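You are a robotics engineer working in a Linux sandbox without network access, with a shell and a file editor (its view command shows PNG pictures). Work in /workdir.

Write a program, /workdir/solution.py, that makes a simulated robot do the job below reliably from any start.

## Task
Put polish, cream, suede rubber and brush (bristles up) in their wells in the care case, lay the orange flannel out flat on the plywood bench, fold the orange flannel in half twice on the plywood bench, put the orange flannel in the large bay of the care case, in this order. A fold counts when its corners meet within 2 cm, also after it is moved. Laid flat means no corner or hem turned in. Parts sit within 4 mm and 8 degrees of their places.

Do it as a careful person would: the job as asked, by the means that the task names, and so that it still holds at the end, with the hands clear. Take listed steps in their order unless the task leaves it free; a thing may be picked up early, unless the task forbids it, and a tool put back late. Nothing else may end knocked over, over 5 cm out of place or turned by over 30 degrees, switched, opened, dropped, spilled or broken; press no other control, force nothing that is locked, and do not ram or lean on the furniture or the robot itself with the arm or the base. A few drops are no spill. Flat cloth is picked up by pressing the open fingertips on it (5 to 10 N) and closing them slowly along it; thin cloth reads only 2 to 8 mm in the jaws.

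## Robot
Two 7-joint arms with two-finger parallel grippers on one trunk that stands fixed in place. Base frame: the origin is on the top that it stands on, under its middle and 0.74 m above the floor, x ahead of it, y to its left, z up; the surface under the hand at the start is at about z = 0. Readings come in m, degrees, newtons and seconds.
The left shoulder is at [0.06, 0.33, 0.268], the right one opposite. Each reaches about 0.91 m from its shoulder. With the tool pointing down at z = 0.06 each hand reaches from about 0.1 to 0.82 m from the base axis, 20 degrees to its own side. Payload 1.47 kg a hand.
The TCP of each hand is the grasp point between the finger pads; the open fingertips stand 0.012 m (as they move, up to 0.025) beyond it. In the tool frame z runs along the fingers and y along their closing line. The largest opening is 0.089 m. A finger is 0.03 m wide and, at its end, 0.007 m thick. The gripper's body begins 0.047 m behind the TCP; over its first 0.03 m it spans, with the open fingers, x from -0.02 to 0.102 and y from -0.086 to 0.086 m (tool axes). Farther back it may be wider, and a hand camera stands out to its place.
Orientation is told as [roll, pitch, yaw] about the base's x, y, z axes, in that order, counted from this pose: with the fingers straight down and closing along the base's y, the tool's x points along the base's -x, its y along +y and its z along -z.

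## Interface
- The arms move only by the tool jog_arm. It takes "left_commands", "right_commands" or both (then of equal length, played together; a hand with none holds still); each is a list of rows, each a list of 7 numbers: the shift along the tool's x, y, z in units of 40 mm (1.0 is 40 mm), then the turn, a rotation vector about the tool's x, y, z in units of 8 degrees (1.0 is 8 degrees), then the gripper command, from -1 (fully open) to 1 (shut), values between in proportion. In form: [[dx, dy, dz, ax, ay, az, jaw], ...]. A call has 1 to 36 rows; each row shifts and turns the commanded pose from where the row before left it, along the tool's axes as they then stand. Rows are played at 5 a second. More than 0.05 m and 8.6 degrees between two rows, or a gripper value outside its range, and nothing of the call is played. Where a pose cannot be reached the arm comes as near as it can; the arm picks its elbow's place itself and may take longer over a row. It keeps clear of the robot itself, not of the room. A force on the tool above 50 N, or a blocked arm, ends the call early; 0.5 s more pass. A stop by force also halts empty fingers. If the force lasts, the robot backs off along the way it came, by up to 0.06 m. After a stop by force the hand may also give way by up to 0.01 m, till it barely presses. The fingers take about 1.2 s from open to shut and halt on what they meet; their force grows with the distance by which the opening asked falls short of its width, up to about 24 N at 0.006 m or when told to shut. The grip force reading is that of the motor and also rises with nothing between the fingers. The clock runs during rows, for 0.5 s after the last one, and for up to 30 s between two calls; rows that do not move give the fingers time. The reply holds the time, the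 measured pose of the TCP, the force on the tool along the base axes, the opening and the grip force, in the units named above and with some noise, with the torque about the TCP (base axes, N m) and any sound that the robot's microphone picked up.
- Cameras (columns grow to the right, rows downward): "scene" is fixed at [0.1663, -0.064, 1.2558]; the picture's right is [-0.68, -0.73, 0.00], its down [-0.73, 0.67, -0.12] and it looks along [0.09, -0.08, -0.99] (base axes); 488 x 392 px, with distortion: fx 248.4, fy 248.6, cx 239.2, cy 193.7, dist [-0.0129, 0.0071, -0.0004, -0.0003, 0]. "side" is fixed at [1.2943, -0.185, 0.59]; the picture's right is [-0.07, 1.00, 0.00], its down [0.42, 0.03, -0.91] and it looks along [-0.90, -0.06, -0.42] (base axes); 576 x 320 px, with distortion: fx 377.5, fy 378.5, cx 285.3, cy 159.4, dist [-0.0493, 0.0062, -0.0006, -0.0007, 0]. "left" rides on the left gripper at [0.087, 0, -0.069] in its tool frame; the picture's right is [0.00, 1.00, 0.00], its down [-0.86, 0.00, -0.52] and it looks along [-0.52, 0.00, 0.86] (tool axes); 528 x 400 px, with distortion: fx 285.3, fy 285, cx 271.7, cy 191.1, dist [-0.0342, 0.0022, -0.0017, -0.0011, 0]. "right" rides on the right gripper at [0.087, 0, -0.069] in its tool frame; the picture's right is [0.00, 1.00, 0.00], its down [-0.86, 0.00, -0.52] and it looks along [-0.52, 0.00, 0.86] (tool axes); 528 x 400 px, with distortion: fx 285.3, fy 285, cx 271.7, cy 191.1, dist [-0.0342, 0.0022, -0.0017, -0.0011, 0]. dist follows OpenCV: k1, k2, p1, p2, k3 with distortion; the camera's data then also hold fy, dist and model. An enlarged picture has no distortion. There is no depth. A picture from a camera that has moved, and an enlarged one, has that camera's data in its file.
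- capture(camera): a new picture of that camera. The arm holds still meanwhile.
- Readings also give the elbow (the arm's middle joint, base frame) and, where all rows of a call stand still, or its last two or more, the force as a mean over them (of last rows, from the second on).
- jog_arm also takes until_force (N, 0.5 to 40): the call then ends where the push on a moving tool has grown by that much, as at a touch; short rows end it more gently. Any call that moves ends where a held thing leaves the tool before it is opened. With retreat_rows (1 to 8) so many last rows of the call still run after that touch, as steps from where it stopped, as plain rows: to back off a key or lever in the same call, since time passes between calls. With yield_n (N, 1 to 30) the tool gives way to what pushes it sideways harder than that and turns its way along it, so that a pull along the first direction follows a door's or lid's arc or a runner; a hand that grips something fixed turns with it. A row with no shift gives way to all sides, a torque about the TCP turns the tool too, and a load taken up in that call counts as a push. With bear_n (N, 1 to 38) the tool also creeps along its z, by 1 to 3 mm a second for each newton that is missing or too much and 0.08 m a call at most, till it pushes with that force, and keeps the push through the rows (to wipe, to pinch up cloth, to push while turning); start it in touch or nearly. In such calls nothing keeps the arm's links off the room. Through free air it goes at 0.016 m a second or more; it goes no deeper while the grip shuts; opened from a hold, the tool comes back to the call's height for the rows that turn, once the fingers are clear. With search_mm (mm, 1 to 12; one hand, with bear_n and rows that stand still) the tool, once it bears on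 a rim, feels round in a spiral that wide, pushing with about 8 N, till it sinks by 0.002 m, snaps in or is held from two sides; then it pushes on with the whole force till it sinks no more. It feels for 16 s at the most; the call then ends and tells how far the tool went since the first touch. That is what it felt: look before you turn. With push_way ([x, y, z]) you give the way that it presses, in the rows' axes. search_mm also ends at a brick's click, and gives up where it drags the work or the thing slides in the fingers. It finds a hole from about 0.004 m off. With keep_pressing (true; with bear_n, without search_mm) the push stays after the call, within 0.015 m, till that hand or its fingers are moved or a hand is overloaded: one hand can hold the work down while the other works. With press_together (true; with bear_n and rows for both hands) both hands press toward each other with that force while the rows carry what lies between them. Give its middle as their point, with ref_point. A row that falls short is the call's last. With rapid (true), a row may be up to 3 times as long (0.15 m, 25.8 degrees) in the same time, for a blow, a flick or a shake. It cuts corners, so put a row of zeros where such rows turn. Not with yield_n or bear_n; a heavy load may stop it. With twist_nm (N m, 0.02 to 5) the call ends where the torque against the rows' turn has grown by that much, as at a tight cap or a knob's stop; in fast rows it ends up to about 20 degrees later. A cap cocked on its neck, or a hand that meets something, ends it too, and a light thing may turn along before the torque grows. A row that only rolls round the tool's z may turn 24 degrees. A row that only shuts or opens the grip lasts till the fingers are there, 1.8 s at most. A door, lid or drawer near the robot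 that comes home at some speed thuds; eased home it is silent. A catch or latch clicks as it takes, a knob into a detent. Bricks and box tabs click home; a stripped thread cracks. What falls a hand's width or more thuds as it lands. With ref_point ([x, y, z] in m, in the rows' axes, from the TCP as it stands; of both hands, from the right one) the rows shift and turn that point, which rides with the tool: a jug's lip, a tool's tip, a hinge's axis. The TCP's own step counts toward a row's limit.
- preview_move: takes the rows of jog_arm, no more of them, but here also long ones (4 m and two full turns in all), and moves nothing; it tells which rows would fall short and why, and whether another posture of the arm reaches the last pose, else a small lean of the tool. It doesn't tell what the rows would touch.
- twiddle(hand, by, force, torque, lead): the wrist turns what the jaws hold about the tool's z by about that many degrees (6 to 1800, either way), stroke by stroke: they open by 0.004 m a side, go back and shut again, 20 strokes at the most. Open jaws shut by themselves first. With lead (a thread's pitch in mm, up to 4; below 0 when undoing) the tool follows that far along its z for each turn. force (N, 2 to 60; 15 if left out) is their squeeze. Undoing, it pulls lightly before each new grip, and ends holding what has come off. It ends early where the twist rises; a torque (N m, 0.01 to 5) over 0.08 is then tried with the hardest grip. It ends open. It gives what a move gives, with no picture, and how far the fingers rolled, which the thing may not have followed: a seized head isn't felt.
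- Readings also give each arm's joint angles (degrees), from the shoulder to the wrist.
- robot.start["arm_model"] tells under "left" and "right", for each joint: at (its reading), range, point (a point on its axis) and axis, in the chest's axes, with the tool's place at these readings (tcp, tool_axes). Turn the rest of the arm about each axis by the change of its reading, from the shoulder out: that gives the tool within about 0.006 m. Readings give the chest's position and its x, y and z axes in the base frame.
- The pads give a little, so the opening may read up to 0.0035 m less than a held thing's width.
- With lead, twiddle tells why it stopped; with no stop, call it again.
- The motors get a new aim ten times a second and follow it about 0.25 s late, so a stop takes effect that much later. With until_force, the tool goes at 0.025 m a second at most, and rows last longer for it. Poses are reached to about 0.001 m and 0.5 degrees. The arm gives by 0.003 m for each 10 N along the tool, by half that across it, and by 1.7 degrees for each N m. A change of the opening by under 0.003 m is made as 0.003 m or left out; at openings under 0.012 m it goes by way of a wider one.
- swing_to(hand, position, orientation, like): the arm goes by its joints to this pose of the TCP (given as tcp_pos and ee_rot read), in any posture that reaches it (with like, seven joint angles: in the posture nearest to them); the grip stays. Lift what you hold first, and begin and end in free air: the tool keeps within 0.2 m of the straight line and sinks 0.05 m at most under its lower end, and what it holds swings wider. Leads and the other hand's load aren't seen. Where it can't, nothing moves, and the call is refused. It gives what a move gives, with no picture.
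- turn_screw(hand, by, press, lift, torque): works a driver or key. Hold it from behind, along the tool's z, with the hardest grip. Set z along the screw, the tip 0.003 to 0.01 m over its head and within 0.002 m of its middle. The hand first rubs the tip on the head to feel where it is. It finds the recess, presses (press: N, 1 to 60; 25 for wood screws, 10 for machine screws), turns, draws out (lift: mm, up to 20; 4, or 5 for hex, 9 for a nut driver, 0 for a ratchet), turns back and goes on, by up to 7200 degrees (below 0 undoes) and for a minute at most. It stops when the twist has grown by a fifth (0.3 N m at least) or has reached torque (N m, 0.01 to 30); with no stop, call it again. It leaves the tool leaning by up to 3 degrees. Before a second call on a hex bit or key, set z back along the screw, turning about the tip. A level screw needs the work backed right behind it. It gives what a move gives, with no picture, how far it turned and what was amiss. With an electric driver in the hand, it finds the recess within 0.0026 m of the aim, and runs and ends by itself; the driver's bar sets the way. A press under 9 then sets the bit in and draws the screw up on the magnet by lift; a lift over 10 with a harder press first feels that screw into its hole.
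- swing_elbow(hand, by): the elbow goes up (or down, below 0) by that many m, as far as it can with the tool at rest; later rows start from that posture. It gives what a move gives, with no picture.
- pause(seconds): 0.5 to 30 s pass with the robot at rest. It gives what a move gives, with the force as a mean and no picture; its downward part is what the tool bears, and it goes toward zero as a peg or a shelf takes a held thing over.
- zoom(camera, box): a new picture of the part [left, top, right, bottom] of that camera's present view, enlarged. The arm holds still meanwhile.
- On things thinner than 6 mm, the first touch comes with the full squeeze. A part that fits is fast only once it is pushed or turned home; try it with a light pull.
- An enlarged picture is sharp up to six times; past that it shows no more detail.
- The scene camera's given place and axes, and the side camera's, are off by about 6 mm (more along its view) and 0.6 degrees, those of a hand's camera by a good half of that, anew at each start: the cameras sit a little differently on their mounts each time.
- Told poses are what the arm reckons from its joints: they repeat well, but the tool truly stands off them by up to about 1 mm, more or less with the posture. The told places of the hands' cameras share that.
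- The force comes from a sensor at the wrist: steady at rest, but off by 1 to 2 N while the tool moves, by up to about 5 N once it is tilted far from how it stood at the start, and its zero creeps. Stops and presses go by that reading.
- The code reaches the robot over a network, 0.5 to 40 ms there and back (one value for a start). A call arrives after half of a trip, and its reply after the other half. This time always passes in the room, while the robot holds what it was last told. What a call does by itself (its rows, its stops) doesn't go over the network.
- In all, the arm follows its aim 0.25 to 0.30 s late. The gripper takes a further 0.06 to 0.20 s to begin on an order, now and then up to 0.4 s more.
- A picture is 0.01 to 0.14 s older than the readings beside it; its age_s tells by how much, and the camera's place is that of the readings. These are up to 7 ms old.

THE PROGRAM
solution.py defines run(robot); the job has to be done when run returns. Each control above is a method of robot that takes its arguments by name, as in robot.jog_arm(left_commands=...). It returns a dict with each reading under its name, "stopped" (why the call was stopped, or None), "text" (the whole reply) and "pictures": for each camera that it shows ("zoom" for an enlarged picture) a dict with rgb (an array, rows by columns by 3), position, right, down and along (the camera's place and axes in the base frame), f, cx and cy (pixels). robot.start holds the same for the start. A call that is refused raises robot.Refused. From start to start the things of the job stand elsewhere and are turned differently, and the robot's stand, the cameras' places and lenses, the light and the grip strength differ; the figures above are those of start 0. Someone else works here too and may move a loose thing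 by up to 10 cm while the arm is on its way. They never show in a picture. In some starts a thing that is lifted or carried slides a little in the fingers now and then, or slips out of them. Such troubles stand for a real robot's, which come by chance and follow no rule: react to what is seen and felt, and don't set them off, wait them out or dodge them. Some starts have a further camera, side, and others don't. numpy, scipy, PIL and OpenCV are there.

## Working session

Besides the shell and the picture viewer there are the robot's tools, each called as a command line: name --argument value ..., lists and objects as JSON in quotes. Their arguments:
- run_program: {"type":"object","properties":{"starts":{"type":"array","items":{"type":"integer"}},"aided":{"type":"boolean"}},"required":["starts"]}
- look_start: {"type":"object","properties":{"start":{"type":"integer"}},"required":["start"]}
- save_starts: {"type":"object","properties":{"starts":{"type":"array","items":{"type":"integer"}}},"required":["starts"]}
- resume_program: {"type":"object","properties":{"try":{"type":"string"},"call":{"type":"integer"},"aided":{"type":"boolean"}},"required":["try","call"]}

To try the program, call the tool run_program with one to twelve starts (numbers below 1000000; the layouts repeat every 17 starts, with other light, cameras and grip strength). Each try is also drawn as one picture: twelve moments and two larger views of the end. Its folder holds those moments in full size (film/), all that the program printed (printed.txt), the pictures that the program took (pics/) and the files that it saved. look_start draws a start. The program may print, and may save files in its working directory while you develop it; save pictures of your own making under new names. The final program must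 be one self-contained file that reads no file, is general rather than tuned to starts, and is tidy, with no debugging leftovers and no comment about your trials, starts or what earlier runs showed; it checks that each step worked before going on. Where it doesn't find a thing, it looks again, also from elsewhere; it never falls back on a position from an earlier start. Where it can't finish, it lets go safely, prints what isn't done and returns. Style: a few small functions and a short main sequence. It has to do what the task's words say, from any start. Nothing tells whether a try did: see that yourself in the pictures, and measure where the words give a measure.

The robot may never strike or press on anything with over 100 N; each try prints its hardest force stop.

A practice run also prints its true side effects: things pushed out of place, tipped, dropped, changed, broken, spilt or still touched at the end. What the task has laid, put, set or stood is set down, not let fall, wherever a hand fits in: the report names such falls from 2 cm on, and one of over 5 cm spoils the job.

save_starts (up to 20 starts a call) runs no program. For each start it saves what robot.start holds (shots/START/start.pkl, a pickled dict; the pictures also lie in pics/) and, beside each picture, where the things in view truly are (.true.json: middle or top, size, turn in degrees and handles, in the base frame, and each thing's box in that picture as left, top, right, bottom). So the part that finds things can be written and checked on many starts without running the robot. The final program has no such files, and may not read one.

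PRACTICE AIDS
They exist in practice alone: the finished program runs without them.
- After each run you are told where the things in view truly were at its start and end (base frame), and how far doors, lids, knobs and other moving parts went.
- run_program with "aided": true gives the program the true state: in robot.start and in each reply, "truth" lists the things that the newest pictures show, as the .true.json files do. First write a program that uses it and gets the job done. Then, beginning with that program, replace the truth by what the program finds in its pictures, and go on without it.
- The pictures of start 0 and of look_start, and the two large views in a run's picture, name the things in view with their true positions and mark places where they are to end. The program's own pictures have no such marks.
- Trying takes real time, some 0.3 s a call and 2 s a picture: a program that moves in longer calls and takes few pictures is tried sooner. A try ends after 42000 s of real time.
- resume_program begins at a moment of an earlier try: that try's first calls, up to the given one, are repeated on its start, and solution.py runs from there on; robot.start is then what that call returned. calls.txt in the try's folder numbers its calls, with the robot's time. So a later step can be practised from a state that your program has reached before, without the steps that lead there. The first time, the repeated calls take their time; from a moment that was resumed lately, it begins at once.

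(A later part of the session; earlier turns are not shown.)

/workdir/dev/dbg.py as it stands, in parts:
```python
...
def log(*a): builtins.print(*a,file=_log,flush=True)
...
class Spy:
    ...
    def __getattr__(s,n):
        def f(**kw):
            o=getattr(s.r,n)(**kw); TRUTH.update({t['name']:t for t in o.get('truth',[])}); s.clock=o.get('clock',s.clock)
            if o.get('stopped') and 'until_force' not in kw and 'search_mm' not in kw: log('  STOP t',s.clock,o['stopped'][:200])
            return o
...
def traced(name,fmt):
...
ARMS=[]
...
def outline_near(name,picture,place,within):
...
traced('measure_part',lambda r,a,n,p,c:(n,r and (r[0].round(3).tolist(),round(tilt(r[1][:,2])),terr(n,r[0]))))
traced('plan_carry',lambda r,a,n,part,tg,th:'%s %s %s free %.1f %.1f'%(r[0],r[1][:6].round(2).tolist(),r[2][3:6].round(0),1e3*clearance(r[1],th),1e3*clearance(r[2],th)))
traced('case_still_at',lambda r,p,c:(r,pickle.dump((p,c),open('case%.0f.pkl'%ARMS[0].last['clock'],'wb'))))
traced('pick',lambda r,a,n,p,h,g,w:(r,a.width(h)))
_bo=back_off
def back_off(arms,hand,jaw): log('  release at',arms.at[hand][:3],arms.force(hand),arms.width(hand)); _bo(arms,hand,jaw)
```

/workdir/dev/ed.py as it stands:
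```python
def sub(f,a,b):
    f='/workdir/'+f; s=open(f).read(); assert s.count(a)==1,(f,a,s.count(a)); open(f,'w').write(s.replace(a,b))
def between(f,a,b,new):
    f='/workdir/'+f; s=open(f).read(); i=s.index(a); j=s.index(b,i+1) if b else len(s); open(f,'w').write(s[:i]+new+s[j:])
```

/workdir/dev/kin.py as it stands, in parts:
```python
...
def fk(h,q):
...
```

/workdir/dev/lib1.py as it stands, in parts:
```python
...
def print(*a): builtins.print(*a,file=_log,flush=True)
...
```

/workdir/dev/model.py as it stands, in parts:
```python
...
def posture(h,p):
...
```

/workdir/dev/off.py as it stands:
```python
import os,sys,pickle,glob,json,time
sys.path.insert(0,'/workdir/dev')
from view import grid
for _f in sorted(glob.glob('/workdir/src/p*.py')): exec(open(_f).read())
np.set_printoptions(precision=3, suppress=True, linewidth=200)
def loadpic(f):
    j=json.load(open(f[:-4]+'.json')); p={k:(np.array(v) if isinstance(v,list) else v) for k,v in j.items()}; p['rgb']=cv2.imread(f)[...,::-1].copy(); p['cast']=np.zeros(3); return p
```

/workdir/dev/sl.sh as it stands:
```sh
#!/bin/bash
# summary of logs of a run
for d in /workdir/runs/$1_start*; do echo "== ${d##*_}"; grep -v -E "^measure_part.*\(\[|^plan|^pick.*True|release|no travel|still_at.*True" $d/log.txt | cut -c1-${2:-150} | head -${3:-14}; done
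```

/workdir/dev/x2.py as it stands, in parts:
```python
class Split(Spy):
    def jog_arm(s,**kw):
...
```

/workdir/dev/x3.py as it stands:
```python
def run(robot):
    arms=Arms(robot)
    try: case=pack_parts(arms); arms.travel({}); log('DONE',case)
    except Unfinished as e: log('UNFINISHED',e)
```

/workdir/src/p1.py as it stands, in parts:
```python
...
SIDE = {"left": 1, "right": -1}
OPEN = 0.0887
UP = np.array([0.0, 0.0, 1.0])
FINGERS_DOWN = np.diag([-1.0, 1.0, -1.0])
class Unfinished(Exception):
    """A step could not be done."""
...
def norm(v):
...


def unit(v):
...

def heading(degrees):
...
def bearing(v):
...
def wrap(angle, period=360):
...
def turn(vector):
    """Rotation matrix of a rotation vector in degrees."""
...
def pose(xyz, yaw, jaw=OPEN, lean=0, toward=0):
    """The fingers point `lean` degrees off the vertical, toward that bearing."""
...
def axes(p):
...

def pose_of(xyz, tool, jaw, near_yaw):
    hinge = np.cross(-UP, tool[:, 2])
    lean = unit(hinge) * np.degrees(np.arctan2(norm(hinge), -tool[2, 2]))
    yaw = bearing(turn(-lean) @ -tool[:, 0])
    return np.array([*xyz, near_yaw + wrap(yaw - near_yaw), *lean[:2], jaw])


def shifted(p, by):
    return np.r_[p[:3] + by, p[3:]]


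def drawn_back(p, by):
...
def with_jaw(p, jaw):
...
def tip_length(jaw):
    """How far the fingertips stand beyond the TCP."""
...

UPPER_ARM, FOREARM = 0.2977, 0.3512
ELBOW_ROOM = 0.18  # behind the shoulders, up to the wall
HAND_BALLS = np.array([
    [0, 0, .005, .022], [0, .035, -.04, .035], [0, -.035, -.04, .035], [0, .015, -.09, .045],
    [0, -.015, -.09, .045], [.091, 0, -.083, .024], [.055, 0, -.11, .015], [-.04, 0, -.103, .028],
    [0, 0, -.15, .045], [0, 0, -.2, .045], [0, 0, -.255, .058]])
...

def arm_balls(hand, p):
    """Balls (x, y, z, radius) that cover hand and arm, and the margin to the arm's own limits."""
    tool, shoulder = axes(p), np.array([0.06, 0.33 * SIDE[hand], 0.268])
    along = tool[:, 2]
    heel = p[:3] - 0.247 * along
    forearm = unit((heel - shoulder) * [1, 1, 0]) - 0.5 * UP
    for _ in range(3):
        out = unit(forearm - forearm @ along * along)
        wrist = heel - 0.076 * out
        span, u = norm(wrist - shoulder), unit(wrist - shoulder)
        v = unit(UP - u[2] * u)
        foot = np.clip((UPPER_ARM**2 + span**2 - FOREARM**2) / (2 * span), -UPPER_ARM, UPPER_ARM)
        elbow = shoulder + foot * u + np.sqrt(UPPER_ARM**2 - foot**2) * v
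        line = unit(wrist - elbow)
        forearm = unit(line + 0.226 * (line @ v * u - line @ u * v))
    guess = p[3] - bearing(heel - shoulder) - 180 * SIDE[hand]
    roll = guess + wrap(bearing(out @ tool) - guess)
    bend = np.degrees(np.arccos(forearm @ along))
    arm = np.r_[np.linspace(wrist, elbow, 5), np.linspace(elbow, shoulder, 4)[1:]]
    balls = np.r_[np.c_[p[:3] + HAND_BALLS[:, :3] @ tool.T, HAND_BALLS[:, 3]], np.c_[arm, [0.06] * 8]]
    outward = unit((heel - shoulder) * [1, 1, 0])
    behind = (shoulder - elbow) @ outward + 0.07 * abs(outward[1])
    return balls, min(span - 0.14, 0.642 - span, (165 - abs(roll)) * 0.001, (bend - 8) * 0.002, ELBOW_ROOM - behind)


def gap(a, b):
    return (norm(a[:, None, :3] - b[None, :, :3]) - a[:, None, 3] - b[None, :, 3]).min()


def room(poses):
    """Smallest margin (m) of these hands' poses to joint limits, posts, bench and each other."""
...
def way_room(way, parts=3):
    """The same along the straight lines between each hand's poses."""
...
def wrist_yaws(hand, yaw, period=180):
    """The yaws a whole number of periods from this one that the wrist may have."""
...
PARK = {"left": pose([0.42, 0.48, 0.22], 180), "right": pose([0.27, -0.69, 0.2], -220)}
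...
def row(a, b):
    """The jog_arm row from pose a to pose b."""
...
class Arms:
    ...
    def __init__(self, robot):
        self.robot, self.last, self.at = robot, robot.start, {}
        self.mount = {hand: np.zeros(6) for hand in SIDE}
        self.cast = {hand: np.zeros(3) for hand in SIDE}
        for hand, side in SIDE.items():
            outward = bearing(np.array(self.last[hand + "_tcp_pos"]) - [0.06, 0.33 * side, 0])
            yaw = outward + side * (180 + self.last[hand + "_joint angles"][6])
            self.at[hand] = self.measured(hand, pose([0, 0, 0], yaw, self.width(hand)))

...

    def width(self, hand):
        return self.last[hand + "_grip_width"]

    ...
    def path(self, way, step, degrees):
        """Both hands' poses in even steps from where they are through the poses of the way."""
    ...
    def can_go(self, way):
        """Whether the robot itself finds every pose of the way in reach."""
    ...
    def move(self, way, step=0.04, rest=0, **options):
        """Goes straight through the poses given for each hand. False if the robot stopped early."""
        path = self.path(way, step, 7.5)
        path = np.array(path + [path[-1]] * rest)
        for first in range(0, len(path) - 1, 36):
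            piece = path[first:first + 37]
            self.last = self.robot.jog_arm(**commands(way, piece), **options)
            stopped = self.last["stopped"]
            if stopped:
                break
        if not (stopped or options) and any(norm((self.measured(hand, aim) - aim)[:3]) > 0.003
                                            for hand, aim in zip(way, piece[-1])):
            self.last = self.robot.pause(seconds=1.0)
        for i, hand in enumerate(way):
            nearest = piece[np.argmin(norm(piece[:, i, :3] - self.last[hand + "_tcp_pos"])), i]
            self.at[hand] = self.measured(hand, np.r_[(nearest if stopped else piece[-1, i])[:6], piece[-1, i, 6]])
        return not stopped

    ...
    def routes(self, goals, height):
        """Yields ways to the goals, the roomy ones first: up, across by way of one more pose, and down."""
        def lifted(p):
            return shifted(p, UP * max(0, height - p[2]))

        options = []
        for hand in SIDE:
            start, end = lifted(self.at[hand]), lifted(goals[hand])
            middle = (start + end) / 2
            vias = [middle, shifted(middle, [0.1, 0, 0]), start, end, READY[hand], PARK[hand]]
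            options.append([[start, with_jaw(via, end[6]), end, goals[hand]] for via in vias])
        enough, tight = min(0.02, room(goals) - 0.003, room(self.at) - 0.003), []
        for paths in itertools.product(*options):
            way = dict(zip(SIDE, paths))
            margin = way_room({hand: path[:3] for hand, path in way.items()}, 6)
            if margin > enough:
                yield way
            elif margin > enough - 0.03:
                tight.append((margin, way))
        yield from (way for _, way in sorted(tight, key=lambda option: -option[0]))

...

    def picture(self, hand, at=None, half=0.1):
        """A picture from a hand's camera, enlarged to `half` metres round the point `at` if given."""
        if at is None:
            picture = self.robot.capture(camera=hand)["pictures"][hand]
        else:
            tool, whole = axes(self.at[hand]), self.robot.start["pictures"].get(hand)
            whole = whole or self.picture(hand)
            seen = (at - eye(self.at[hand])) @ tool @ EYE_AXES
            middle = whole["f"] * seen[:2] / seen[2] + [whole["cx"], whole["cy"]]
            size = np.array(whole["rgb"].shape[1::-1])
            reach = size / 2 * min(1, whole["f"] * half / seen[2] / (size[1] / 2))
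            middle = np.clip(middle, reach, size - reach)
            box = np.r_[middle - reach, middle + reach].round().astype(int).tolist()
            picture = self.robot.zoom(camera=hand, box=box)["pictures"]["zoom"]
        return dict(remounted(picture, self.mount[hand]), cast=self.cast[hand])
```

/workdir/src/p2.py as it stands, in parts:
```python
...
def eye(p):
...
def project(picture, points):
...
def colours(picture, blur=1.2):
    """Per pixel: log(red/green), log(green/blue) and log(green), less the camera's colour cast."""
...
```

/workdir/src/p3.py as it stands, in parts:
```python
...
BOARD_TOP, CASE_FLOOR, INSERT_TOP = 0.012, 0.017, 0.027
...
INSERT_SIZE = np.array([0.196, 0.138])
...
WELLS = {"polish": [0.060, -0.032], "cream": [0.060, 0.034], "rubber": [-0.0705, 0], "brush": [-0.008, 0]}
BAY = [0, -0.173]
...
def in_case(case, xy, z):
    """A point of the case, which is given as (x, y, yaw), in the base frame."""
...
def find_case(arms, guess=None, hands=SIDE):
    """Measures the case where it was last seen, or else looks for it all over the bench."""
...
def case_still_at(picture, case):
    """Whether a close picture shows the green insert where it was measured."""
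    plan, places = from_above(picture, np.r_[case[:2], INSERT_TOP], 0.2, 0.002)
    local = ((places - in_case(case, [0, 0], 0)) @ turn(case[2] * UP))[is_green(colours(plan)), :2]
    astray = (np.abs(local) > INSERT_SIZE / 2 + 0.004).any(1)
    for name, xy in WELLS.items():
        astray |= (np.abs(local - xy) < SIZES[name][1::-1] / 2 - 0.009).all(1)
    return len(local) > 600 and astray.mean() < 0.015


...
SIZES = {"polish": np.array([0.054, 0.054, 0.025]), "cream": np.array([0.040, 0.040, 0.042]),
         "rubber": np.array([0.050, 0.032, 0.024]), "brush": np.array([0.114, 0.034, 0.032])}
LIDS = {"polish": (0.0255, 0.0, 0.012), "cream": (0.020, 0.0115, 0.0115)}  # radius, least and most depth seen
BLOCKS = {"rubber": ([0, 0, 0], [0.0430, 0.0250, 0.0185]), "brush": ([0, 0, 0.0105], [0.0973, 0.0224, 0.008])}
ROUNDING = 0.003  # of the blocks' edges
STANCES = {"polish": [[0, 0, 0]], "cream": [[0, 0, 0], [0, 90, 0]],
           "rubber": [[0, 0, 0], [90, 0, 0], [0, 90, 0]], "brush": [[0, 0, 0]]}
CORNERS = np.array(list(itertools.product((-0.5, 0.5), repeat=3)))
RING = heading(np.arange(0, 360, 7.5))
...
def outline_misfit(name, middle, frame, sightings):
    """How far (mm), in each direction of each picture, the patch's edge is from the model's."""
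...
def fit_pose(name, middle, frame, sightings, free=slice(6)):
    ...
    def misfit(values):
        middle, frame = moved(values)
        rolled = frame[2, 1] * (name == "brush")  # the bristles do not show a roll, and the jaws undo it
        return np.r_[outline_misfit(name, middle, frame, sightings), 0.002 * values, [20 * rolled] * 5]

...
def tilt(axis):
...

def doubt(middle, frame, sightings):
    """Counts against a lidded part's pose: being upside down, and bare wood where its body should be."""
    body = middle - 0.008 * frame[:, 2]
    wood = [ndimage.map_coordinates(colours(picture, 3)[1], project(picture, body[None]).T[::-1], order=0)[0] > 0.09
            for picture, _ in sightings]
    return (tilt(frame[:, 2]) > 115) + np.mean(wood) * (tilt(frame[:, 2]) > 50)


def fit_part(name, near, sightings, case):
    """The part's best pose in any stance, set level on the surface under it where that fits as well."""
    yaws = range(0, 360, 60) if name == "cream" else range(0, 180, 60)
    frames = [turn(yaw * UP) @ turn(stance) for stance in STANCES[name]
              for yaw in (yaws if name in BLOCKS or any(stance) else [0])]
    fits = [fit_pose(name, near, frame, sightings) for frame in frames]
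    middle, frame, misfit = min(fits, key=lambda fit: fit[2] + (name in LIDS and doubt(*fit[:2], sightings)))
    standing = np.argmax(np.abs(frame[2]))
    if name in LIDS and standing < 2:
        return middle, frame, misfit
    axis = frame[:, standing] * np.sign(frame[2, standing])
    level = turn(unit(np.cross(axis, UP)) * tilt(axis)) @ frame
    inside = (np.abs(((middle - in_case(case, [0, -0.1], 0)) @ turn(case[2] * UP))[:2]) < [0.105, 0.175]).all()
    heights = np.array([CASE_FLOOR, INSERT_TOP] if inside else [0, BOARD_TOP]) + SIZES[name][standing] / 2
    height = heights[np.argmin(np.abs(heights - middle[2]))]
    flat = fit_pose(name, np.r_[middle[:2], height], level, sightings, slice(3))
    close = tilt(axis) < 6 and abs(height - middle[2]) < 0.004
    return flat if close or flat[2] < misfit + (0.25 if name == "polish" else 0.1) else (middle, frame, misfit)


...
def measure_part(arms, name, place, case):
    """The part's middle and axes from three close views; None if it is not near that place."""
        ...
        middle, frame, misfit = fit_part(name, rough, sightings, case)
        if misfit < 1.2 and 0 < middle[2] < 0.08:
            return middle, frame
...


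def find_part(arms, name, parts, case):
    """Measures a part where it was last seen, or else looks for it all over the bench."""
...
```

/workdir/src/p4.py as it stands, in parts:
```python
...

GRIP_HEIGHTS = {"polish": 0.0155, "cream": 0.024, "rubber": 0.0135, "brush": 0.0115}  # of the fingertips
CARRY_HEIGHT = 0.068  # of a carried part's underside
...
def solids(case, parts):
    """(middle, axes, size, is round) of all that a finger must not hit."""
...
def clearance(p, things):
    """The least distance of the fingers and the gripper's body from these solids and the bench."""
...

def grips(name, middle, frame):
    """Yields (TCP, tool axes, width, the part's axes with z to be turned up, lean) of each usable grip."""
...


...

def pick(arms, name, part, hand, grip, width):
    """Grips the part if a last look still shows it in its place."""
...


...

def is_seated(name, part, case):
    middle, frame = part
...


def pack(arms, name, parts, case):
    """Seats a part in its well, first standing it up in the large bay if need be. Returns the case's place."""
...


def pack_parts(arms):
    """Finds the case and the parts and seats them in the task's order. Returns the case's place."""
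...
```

View /tmp/m.png

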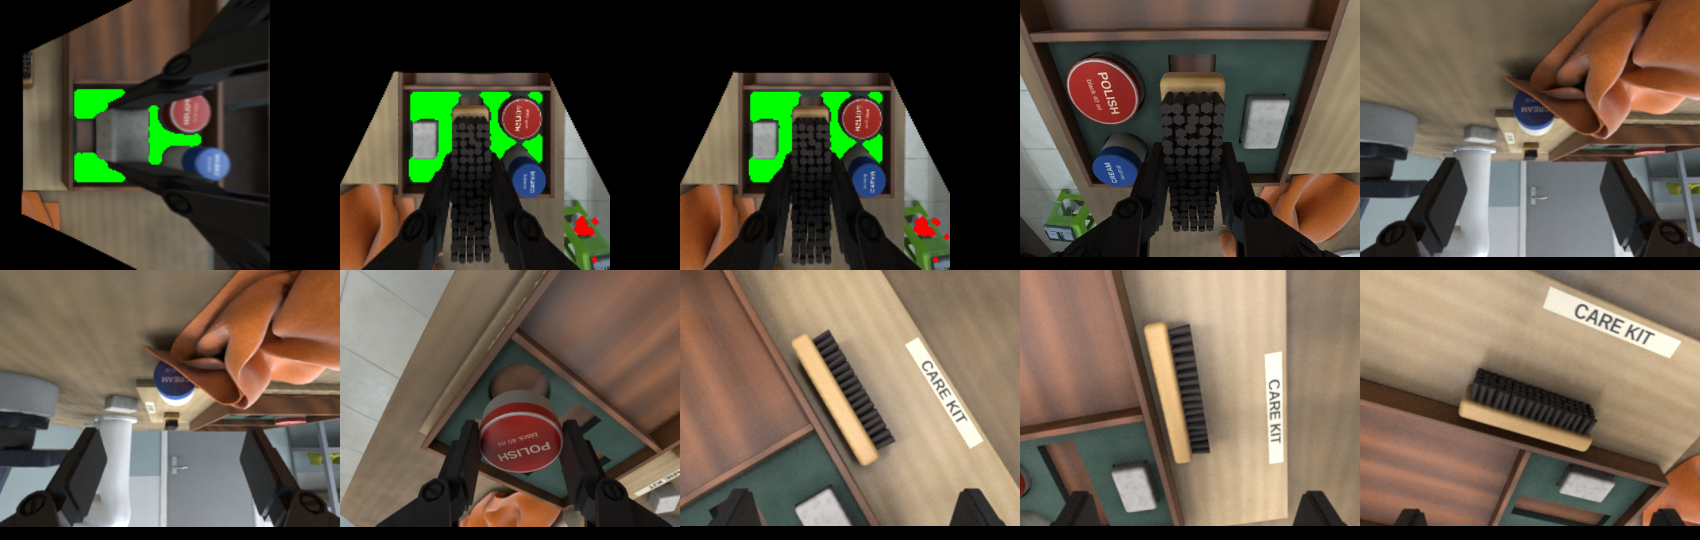

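```bash
cd /workdir; python - <<'E'
exec(open('/workdir/dev/ed.py').read())
between('src/p1.py','UPPER_ARM, FOREARM =','HAND_BALLS =','''UPPER_ARM, FOREARM = 0.2977, 0.3512
JOINT_LIMITS = np.array([[-120, -38, -175, 10, -150, 8, -168], [120, 110, 175, 168, 150, 170, 168]])  # off the wall
''')
between('src/p1.py','def arm_balls(','def gap(','''def posture(hand, p):
    """The joint angles for a pose with the elbow straight up, and the places of wrist, elbow and shoulder."""
    side, tool = SIDE[hand], axes(p)
    shoulder, along = np.array([0.06, 0.33 * side, 0.268]), tool[:, 2]
    heel = p[:3] - 0.247 * along
    forearm = unit((heel - shoulder) * [1, 1, 0]) - 0.5 * UP
    for _ in range(5):
        out = unit(forearm - forearm @ along * along)
        wrist = heel - 0.076 * out
        span, u = norm(wrist - shoulder), unit(wrist - shoulder)
        v = unit(UP - u[2] * u)
        foot = np.clip((UPPER_ARM**2 + span**2 - FOREARM**2) / (2 * span), -UPPER_ARM, UPPER_ARM)
        upper = foot * u + np.sqrt(UPPER_ARM**2 - foot**2) * v
        line = unit(wrist - shoulder - upper)
        forearm = unit(line + 0.226 * (line @ v * u - line @ u * v))
    outward, across = heading(bearing(u)), heading(bearing(u) + 90)
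    guess = p[3] - bearing(heel - shoulder) - 180 * side
    joints = [-side * bearing(u), bearing([upper[2], upper @ outward]) - 10.2, 0,
              22.95 + np.degrees(np.arccos(np.clip(unit(upper) @ line, -1, 1))),
              side * bearing([along @ np.cross(across, forearm), -along @ across]),
              np.degrees(np.arccos(forearm @ along)), side * (guess + wrap(bearing(out @ tool) - guess))]
    return np.array(joints), wrist, shoulder + upper, shoulder


def arm_balls(hand, p):
    """Balls (x, y, z, radius) that cover hand and arm, and the margin to the arm's own limits."""
    joints, wrist, elbow, shoulder = posture(hand, p)
    arm = np.r_[np.linspace(wrist, elbow, 5), np.linspace(elbow, shoulder, 4)[1:]]
    balls = np.r_[np.c_[p[:3] + HAND_BALLS[:, :3] @ axes(p).T, HAND_BALLS[:, 3]], np.c_[arm, [0.06] * 8]]
    slack = min((joints - JOINT_LIMITS[0]).min(), (JOINT_LIMITS[1] - joints).min())
    return balls, min(0.002 * slack, 0.642 - norm(wrist - shoulder))


''')
between('src/p1.py','        for hand, side in SIDE.items():\n            outward','    def width(','''        for hand in SIDE:
            self.at[hand] = self.measured(hand, self.width(hand))

    def measured(self, hand, jaw):
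        tool = Rotation.from_euler("xyz", self.last[hand + "_ee_rot"], degrees=True).as_matrix()
        p = pose_of(self.last[hand + "_tcp_pos"], tool @ FINGERS_DOWN, jaw)
        p[3] += 360 * SIDE[hand] * round((self.last[hand + "_joint angles"][6] - posture(hand, p)[0][6]) / 360)
        return p

''')
between('src/p1.py','def pose_of(','def shifted(','''def pose_of(xyz, tool, jaw):
    hinge = np.cross(-UP, tool[:, 2])
    lean = unit(hinge) * np.degrees(np.arctan2(norm(hinge), -tool[2, 2]))
    return np.array([*xyz, bearing(turn(-lean) @ -tool[:, 0]), *lean[:2], jaw])


''')
between('src/p1.py','        if not (stopped or options)','    def picture(','''        if not (stopped or options) and any(norm(aim[:3] - self.last[hand + "_tcp_pos"]) > 0.003
                                            for hand, aim in zip(way, piece[-1])):
            self.last = self.robot.pause(seconds=1.0)
        for hand, aim in zip(way, piece[-1]):
            self.at[hand] = self.measured(hand, aim[6])
        return not stopped

    def feel(self, hand, force, radius_mm):
        """Bears down on a rim and feels round for the hole."""
        p = self.at[hand]
        self.last = self.robot.jog_arm(**{hand + "_commands": [row(p, p)] * 3}, bear_n=force, search_mm=radius_mm,
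                                       push_way=(-axes(p)[2]).tolist())
        self.at[hand] = self.measured(hand, p[6])

    def is_at(self, hand, p):
        return norm((self.at[hand] - p)[:3]) < 0.008 and norm((self.at[hand] - p)[3:6]) < 5

    def swing(self, hand, p):
        """Takes a hand through free air to a pose, with the elbow up. False if it does not get there."""
        if not self.is_at(hand, p):
            angles = Rotation.from_matrix(axes(p) @ FINGERS_DOWN).as_euler("xyz", degrees=True)
            try:
                self.last = self.robot.swing_to(hand=hand, position=p[:3].tolist(), orientation=angles.tolist(),
                                                like=posture(hand, p)[0].tolist())
            except self.robot.Refused:
                return False
            self.at[hand] = self.measured(hand, self.at[hand][6])
        return self.is_at(hand, p)

    def travel(self, goals):
        """Takes hands up, across and down to these poses; a hand with no goal parks. False if they can't get there."""
        low = {hand: lifted(p) for hand, p in self.at.items() if p[2] < TRAVEL_HEIGHT - 0.01}
        if low and not self.move(low):
            return False
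        above = [(hand, PARK[hand]) for hand in SIDE if hand not in goals] + [(h, lifted(p)) for h, p in goals.items()]
        for stops in [above] + [list(PARK.items()) + above] * (len(goals) == 2):
            if all(self.swing(hand, p) for hand, p in stops):
                rest = {hand: p for hand, p in goals.items() if p[2] < TRAVEL_HEIGHT or p[6] != self.at[hand][6]}
                return not rest or self.can_go(rest) and self.move(rest)
        return False

''')
between('src/p1.py','READY = ','\n\n','''TRAVEL_HEIGHT = 0.135


def lifted(p):
    return shifted(p, UP * max(0, TRAVEL_HEIGHT - p[2]))
''')
sub('src/p1.py','self.at[hand] = self.measured(hand, self.width(hand))','self.at[hand] = self.measured(hand, min(OPEN, self.width(hand)))')
sub('src/p3.py','''    astray = (np.abs(local) > INSERT_SIZE / 2 + 0.004).any(1)
''','''    local = local[(np.abs(local) < INSERT_SIZE / 2 + 0.025).all(1)]
    astray = (np.abs(local) > INSERT_SIZE / 2 + 0.004).any(1)
''')
# brush on its side
sub('src/p3.py','"brush": [[0, 0, 0]]}','"brush": [[0, 0, 0], [90, 0, 0], [-90, 0, 0]]}')
sub('src/p3.py','''rolled = frame[2, 1] * (name == "brush")  # the bristles do not show a roll, and the jaws undo it''','''rolled = frame[2, 1] * frame[2, 2] * (name == "brush")  # the bristles do not show a slight roll''')
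between('src/p3.py','def doubt(','def fit_part(','''def doubt(name, middle, frame, sightings):
    """Counts against a pose: upside down, or on its side with the wrong colour where its base should be."""
    if name == "rubber" or tilt(frame[:, 2]) < 50:
        return 0
    base = middle - 0.009 * frame[:, 2] + 0.013 * UP
    yellow = np.array([ndimage.map_coordinates(colours(picture, 2)[1], project(picture, base[None]).T[::-1], order=0)
                       for picture, _ in sightings])
    return (tilt(frame[:, 2]) > 115) + np.mean(yellow < 0.27 if name == "brush" else yellow > 0.09)


''')
sub('src/p3.py','fit[2] + (name in LIDS and doubt(*fit[:2], sightings)))','fit[2] + doubt(name, *fit[:2], sightings))')
between('src/p4.py','GRIP_HEIGHTS =','BOARD =','''GRIP_HEIGHTS = {"polish": 0.0155, "cream": 0.024, "rubber": 0.0135, "brush": 0.0085}  # of the fingertips
CARRY_HEIGHT = 0.066  # of a carried part's underside
''')
between('src/p4.py','def grips(','def back_off(','''def closing_lines(name, frame):
    """(direction, width) of each nearly level line along which the jaws can shut on a part."""
    if name in BLOCKS:
        return [(line, size) for line, size in zip(frame.T, SIZES[name]) if size < 0.07 and abs(line[2]) < 0.6]
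    lying = tilt(frame[:, 2]) > 50
    return [(line, SIZES[name][0]) for line in ([unit(np.cross(frame[:, 2], UP))] if lying else RING[:24:3] @ frame.T)]


def grips(name, middle, frame):
    """Yields (fingertips' middle, fingers' direction, closing line, width, direction to be turned up, cost)."""
    size = SIZES[name]
    tops = [top for top in ([frame[:, 2], -frame[:, 2]] if name == "rubber" else [frame[:, 2]]) if tilt(top) < 125]
    for top, (line, width) in itertools.product(tops, closing_lines(name, frame)):
        sunk = min(0.003, 0.7 * size.min() - 0.02)
        if tilt(top) <= 50:
            for lean, shift in itertools.product((0, -14, 14, -26, 26), (0, -0.03, 0.03) if name == "brush" else [0]):
                along = turn(line * lean) @ -top
                edge = np.cross(line, along)
                raised = 0.01 * edge * np.sign(edge @ top) * abs(lean / 26) ** 0.5
                tip = middle + top * (GRIP_HEIGHTS[name] - size[2] / 2) + raised + shift * frame[:, 0]
                yield tip, along, line, width, top, 0.0004 * abs(lean) + 0.2 * abs(shift)
            continue
        down = -unit(UP - line[2] * line)
        if abs(line @ top) < 0.5:  # turned upright between the jaws
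            for lean in (38, 45, 52):
                along = turn(line * np.sign(line @ np.cross(top, UP)) * lean) @ -top
                yield middle + sunk * along, along, line, width, top, 0
        elif name == "brush":  # tipped so far that it settles on its back
            yield middle + sunk * down, down, line, width, unit(top - down), 0
        for lean in (0, -25, 25):  # only moved to where there is more room
            along = turn(line * lean) @ down
            yield middle + sunk * along, along, line, width, UP, 0.1 + 0.0004 * abs(lean)


def reaches(hand, tcp, tool, jaw, things):
    """Yields (merit, pose) for each winding of the wrist that has room for this place of the tool."""
    p = pose_of(tcp, tool, jaw)
    free = clearance(p, things)
    for yaw in wrist_yaws(hand, p[3], 360) if free > -0.006 else []:
        p = np.r_[p[:3], yaw, p[4:]]
        margin = min(room({**PARK, hand: q}) for q in (p, lifted(drawn_back(p, 0.07))))
        if margin > 0:
            yield min(margin, 0.025) + 5 * min(free, 0.004) + 10 * min(free, 0), p


def half_height(name, frame):
    upward = np.abs(frame[2]) * SIZES[name] / 2
    return upward.sum() if name in BLOCKS else norm(upward[:2]) + upward[2]


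def carry_way(grip, release):
    """The poses of a low carry: straight up, across, and straight down to just above the place."""
    height = max(max(grip[2], release[2]) + 0.03, release[2] - CASE_FLOOR + CARRY_HEIGHT)
    return [np.r_[p[:2], height, p[3:6], 0] for p in (grip, release)] + [with_jaw(shifted(release, 0.015 * UP), 0)]


def carry_plans(name, part, targets, things):
    """(hand, pose at the grip, pose at the release, width) of ways to bring a part to a target, the best first."""
    middle, frame = part
    options = [(merit - cost, hand, p, width, up) for tip, along, line, width, up, cost in grips(name, *part)
               for across, hand in itertools.product((line, -line), SIDE) for merit, p in reaches(
                   hand, tip - along * tip_length(width), np.c_[np.cross(across, along), across, along],
                   width + 0.016, things)]
    plans = []
    for merit, hand, p, width, up in sorted(options, key=lambda option: -option[0])[:60]:
        level, ends = turn(unit(np.cross(up, UP)) * tilt(up)), []
        for floor, yaw in targets:
            carry = turn((yaw - bearing(level @ frame[:, 0])) * UP) @ level
            tcp = floor + UP * half_height(name, carry @ frame) + carry @ (p[:3] - middle)
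            ends += [(more - 0.00004 * abs(q[3] - p[3]), q)
                     for more, q in reaches(hand, tcp, carry @ axes(p), width + 0.005, things)]
        plans += [(merit + more, hand, p, q, width) for more, q in sorted(ends, key=lambda end: -end[0])[:1]]
        if len(plans) == 20:
            break
    return [plan[1:] for plan in sorted(plans, key=lambda plan: -plan[0])]


def approach(arms, name, plans):
    """Takes a hand up to the part for the first plan that the robot can follow through. Returns that plan."""
    for hand, grip, release, width in plans:
        way = {hand: [grip, *carry_way(grip, release), release, drawn_back(release, 0.04)]}
        if way_room(way) > 0 and arms.travel({hand: with_jaw(drawn_back(grip, 0.07), OPEN)}) and arms.can_go(way):
            return hand, grip, release, width
    raise Unfinished(f"no hand has room to move the {name}")


''')
between('src/p4.py','def pick(','def is_seated(','''def still_there(picture, name, part):
    found = outline_near(name, picture, part[0], 0.05)
    return found and np.abs(outline_misfit(name, *part, [(picture, found[0])])).mean() < 2.5


def pick(arms, hand, grip, width):
    """Goes down round a part and grips it. Backs off if the way is blocked or the width is wrong."""
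    arms.move({hand: drawn_back(grip, 0.035)}, step=0.015, rest=2)
    if arms.move({hand: grip}, step=0.01, until_force=6) or norm((arms.at[hand] - grip)[:3]) < 0.003:
        arms.move({hand: with_jaw(arms.at[hand], 0)}, rest=2)
        if abs(arms.width(hand) - width) < 0.007:
            return True
    back_off(arms, hand, max(grip[6], arms.width(hand) + 0.008))
    return False


def lower(arms, hand, release, case=None):
    """Carries the gripped part low to its place and lowers it till it stands; into a well if the case is given."""
    *across, above = carry_way(arms.at[hand], release)
    if not arms.move({hand: across}, step=0.025) or case is not None and not case_still_at(arms.picture(hand), case):
        return False
    if arms.move({hand: above}, step=0.01, until_force=5):
        arms.move({hand: with_jaw(shifted(release, -0.003 * UP), 0)}, step=0.003, until_force=4)
    if case is not None and 0.0055 < arms.at[hand][2] - release[2] < 0.014:
        arms.feel(hand, 6, 4)
    return arms.at[hand][2] - release[2] < 0.0055


def set_down(arms, hand, grip, release, case):
    """Sets the gripped part down at its place, or else back where it was. Returns the pose at which it let go."""
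    if not lower(arms, hand, release, case) and arms.width(hand) > 0.01:
        lower(arms, hand, grip)
        arms.move({hand: shifted(arms.at[hand], -0.1 * UP)}, until_force=3)
    let_go = arms.at[hand]
    back_off(arms, hand, max(arms.width(hand) + 0.006, release[6]))
    return let_go


''')
between('src/p4.py','def pack(','def pack_parts(','''def targets_for(name, frame, case):
    """(point of the floor, yaw) for a level part in its well, or for a tilted one in the large bay."""
    if abs(frame[2, 2]) > 0.995:
        yaws = (90, 270) if name in BLOCKS else range(0, 360, 15)
        return True, [(in_case(case, WELLS[name], CASE_FLOOR), case[2] + yaw) for yaw in yaws]
    return False, [(in_case(case, np.add(BAY, [-0.01, 0.01]), CASE_FLOOR), yaw) for yaw in range(0, 360, 30)]


def pack(arms, name, parts, case):
    """Seats a part in its well, first standing it up in the large bay if need be. Returns the case's place."""
    doubted = None
    for _ in range(12):
        part = parts[name]
        if is_seated(name, part, case) or is_seated(name, part, case := find_case(arms, case)):
            return case
        to_well, targets = targets_for(name, part[1], case)
        things = solids(case, {other: place for other, place in parts.items() if other != name})
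        hand, grip, release, width = approach(arms, name, carry_plans(name, part, targets, things))
        unmoved = doubted is not None and norm(doubted - part[0]) < 0.004
        if not (unmoved or still_there(arms.picture(hand), name, part)):
            doubted = part[0]
        elif pick(arms, hand, grip, width):
            let_go = set_down(arms, hand, grip, release, case if to_well else None)
            parts[name] = np.r_[(let_go[:3] + axes(let_go)[:, 2] * tip_length(width))[:2], 0.03], part[1]
        parts[name] = find_part(arms, name, parts, case)
    raise Unfinished(f"the {name} is not in its well")


''')
sub('dev/dbg.py',"traced('plan_carry',lambda r,a,n,part,tg,th:'%s %s %s free %.1f %.1f'%(r[0],r[1][:6].round(2).tolist(),r[2][3:6].round(0),1e3*clearance(r[1],th),1e3*clearance(r[2],th)))","traced('approach',lambda r,a,n,pl:'%s %s %s of %d'%(r[0],r[1][:6].round(2).tolist(),r[2][3:6].round(0),len(pl)))\ntraced('still_there',lambda r,p,n,pt:bool(r))")
sub('dev/dbg.py',"lambda r,a,n,p,h,g,w:(r,a.width(h))","lambda r,a,h,g,w:(r,a.width(h))")
sub('dev/dbg.py',"o['stopped'][:200])","o['stopped'][:100],n,{k:v for k,v in kw.items() if 'commands' not in k},[o[h+'_joint angles'] for h in SIDE])\n            if n=='swing_to' and np.abs(np.array(o[kw['hand']+'_joint angles'])-kw['like']).max()>15: log('  POSTURE',kw['hand'],np.round(kw['position'],2),np.round(kw['like']),o[kw['hand']+'_joint angles'])")
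sub('dev/dbg.py',"(r,pickle.dump((p,c),open('case%.0f.pkl'%ARMS[0].last['clock'],'wb')))","(r,r or pickle.dump((p,c),open('case%.0f.pkl'%ARMS[0].last['clock'],'wb')))")
sub('dev/sl.sh','^plan|','^approach|still_there.*True|')
E
cat > /tmp/t5.py <<'E'
exec(open('/workdir/dev/off.py').read()); exec(open('/workdir/dev/kin.py').read())
rng=np.random.default_rng(1); E=[]
for hand in SIDE:
    n=0
    while n<200:
        p=pose([rng.uniform(.1,.6),rng.uniform(-.5,.5),rng.uniform(.03,.35)],SIDE[hand]*rng.uniform(-50,390),OPEN,rng.uniform(0,55),rng.uniform(0,360))
        if room({hand:p})>0:
            n+=1; q=posture(hand,p)[0]; t,R,_,_=fk(hand,q); E.append([norm(t-p[:3]),np.degrees(Rotation.from_matrix(R.T@axes(p)).magnitude())])
print(np.percentile(E,[50,90,99,100],axis=0).T)
q=loadpic('/workdir/runs/015_start4/pics/005_zoom.png') if os.path.exists('/workdir/runs/015_start4/pics/005_zoom.png') else None
n,p0,pl=pickle.load(open('/workdir/runs/015_start4/fail1.pkl','rb'))
P=[dict(loadpic(f),cast=p0['cast']) for f in sorted(glob.glob('/workdir/runs/015_start4/pics/*zoom.png'))[-6:]]
for PP in (P[:3],P[3:]):
    S=[(p,outline_near('brush',p,np.array([.26,-.142,.03]),0.05)) for p in PP]; S=[(p,o[0]) for p,o in S if o]
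    m,f,e=fit_part('brush',np.array([.255,-.142,.03]),S,np.array([.392,-.06,0])); print(len(S),m,f[:,2],e,doubt('brush',m,f,S))
for name,part,case in (('brush',(np.array([.153,-.213,.026]),turn([0,0,161])@turn([0,10,0])),[.392,-.11,0]),('cream',(np.array([.171,-.126,.02]),turn([0,0,-177])@turn([0,90,0])),[.442,-.11,0]),('brush',(m,f),[.392,-.06,0]),('polish',(np.array([.222,-.365,.0245]),np.eye(3)),[.392,-.11,0])):
    case=np.array(case); t=time.time(); pl=carry_plans(name,part,targets_for(name,part[1],case)[1],solids(case,{})); print(name,len(pl),'%.1fs'%(time.time()-t))
    for h,g,r,w in pl[:2]: print('  ',h,g,r,'%.3f'%way_room({h:[g,*carry_way(g,r),r]}))
E
python /tmp/t5.py; python dev/tp.py brush cream | awk '{print $1,$2,$(NF-4),$(NF-2)}' | tr '\n' ';'
```

```text
[[  0.      0.001   0.019   0.12 ]
 [  0.015   0.278  13.909 103.693]]
3 [ 0.26  -0.139  0.029] [-1.    -0.011 -0.   ] 1.1025031781021084 0.0
3 [ 0.26  -0.141  0.031] [-0.999 -0.004 -0.048] 1.0324351431565375 0.0
brush 14 0.6s
   left [  0.149  -0.212   0.044 161.      1.302   3.782   0.05 ] [  0.381  -0.274   0.052 240.    -12.124   7.      0.039] 0.021
   left [  0.149  -0.212   0.044 -19.      1.302   3.782   0.05 ] [  0.381  -0.274   0.052  60.    -12.124   7.      0.039] 0.021
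cream 4 0.3s
   left [ 0.18  -0.126  0.039  3.    -1.308 24.966  0.056] [  0.437  -0.265   0.056  60.    -21.651  12.5     0.045] 0.050
   left [  0.18   -0.126   0.039 183.     -1.308  24.966   0.056] [  0.437  -0.265   0.056 240.    -21.651  12.5     0.045] 0.050
brush 8 0.3s
   left [ 0.259 -0.141  0.054 90.208  0.01  -2.769  0.048] [  0.395  -0.214   0.06  124.232 -25.314  37.205   0.037] 0.055
   left [  0.259  -0.141   0.054 270.208   0.01   -2.769   0.048] [  0.395  -0.214   0.06  304.232 -25.314  37.205   0.037] 0.014
polish 20 1.7s
   left [  0.221  -0.367   0.051  67.5   -12.934   5.358   0.07 ] [  0.452  -0.144   0.056  82.5   -13.88    1.827   0.059] 0.039
   left [  0.221  -0.367   0.051 247.5   -12.934   5.358   0.07 ] [  0.452  -0.144   0.056 262.5   -13.88    1.827   0.059] 0.039
cream 0 88/90 0.33;cream 1 0/0 0.36;cream 2 92/89 0.46;cream 6 0/0 0.22;cream 7 90/90 0.39;cream 11 0/0 0.21;cream 12 25/22 0.20;cream 15 0/0 0.20;cream 16 0/0 0.23;brush 0 0/0 0.58;brush 1 9/10 0.28;brush 2 0/0 0.31;brush 4 0/0 0.36;brush 6 0/0 0.40;brush 7 0/0 0.34;brush 8 0/0 0.35;brush 11 0/0 0.54;brush 12 0/0 0.39;brush 13 10/10 0.51;brush 15 0/0 0.41;brush 16 11/12 0.33;
```

```bash
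cd /workdir; sed -i 's/-150, 8, -168\]/-150, 18, -168]/' src/p1.py; for v in "0.0105], [0.0973, 0.0224, 0.008]" "0.009], [0.0973, 0.0224, 0.011]" "0.008], [0.0973, 0.022, 0.013]"; do cp src/p3.py /tmp/p3.bak; python - "$v" <<'E'
import sys
exec(open('/workdir/dev/ed.py').read()); sub('src/p3.py','0.0105], [0.0973, 0.0224, 0.008]',sys.argv[1])
E
echo $v; python /tmp/t5.py | sed -n 3,4p; python dev/tp.py brush | sed 's/brush //; s/ t 0.*//; s/misfit//; s/tilt//' | tr '\n' ';'; echo; cp /tmp/p3.bak src/p3.py; done
```

```text
0.0105], [0.0973, 0.0224, 0.008]
3 [ 0.26  -0.139  0.029] [-1.    -0.011 -0.   ] 1.1025031781021084 0.0
3 [ 0.26  -0.141  0.031] [-0.999 -0.004 -0.048] 1.0324351431565375 0.0
0 [-0.6  1.1  0. ] yaw -0.2  0/0  0.58;1 [-1.3 -0.7  0.1] yaw -0.4  9/10  0.28;2 [-0.   0.1  0. ] yaw -0.2  0/0  0.31;4 [-0.3 -0.2  0. ] yaw 0.2  0/0  0.36;6 [-0.9 -0.5  0. ] yaw 0.3  0/0  0.40;7 [-0.9  0.1  0. ] yaw -1.4  0/0  0.34;8 [-0.3 -0.   0. ] yaw -0.1  0/0  0.35;11 [-0.2  0.2  0. ] yaw 0.2  0/0  0.54;12 [-1.   0.6  0. ] yaw -1.3  0/0  0.39;13 [ 0.   0.4 -1.2] yaw -0.0  10/10  0.51;15 [-0.5  0.1  0. ] yaw -0.2  0/0  0.41;16 [-1.4  0.1  0.7] yaw -1.3  11/12  0.33;
0.009], [0.0973, 0.0224, 0.011]
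3 [ 0.259 -0.14   0.029] [-1.    -0.003 -0.   ] 1.1224739998555446 0.0
3 [ 0.259 -0.14   0.029] [-1.    -0.006  0.   ] 1.1981077736201635 0.0
0 [-0.6  1.   0. ] yaw -0.1  0/0  0.70;1 [-1.3 -0.7  0.3] yaw -0.4  9/10  0.28;2 [0.1 0.3 0. ] yaw 0.0  0/0  0.39;4 [-0. -0.  0.] yaw 0.3  0/0  0.42;6 [-0.8 -0.4  0. ] yaw 0.4  0/0  0.49;7 [-1.   0.1  0. ] yaw -1.6  0/0  0.44;8 [-0.2  0.1  0. ] yaw -0.0  0/0  0.45;11 [0.1 0.5 0. ] yaw 0.4  0/0  0.57;12 [-0.9  0.7  0. ] yaw -1.3  0/0  0.45;13 [-0.2  0.4 -0.4] yaw -0.1  11/10  0.52;15 [-0.3  0.3  0. ] yaw -0.0  0/0  0.49;16 [-1.5  0.1  1.1] yaw -1.5  11/12  0.37;
0.008], [0.0973, 0.022, 0.013]
3 [ 0.258 -0.14   0.029] [-1.    -0.001  0.   ] 1.2449763109355791 0.0
3 [ 0.258 -0.14   0.029] [-1.    -0.002 -0.   ] 1.2999284146851684 0.0
0 [-0.5  1.1  0. ] yaw -0.3  0/0  0.76;1 [-1.2 -0.8  1.9] yaw -0.3  12/10  0.29;2 [0.2 0.3 0. ] yaw 0.1  0/0  0.44;4 [-0.  -0.1  0. ] yaw 0.4  0/0  0.46;6 [-0.8 -0.4  0. ] yaw 0.5  0/0  0.54;7 [-1.   0.2  0. ] yaw -1.7  0/0  0.51;8 [-0.1  0.1  0. ] yaw 0.2  0/0  0.50;11 [0.3 0.7 0. ] yaw 0.6  0/0  0.61;12 [-0.9  0.7  0. ] yaw -1.4  0/0  0.48;13 [-0.4  0.5  0.2] yaw -0.2  13/10  0.52;15 [-0.2  0.4  0. ] yaw 0.1  0/0  0.54;16 [-1.6  0.1  1.4] yaw -1.5  11/12  0.40;
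```

```bash
cd /workdir; sed -i 's/if misfit < 1.2 and/if misfit < 1.6 and/' src/p3.py; cat src/p[1-4].py dev/dbg.py dev/x3.py > solution.py
```

```text
(no output)
```

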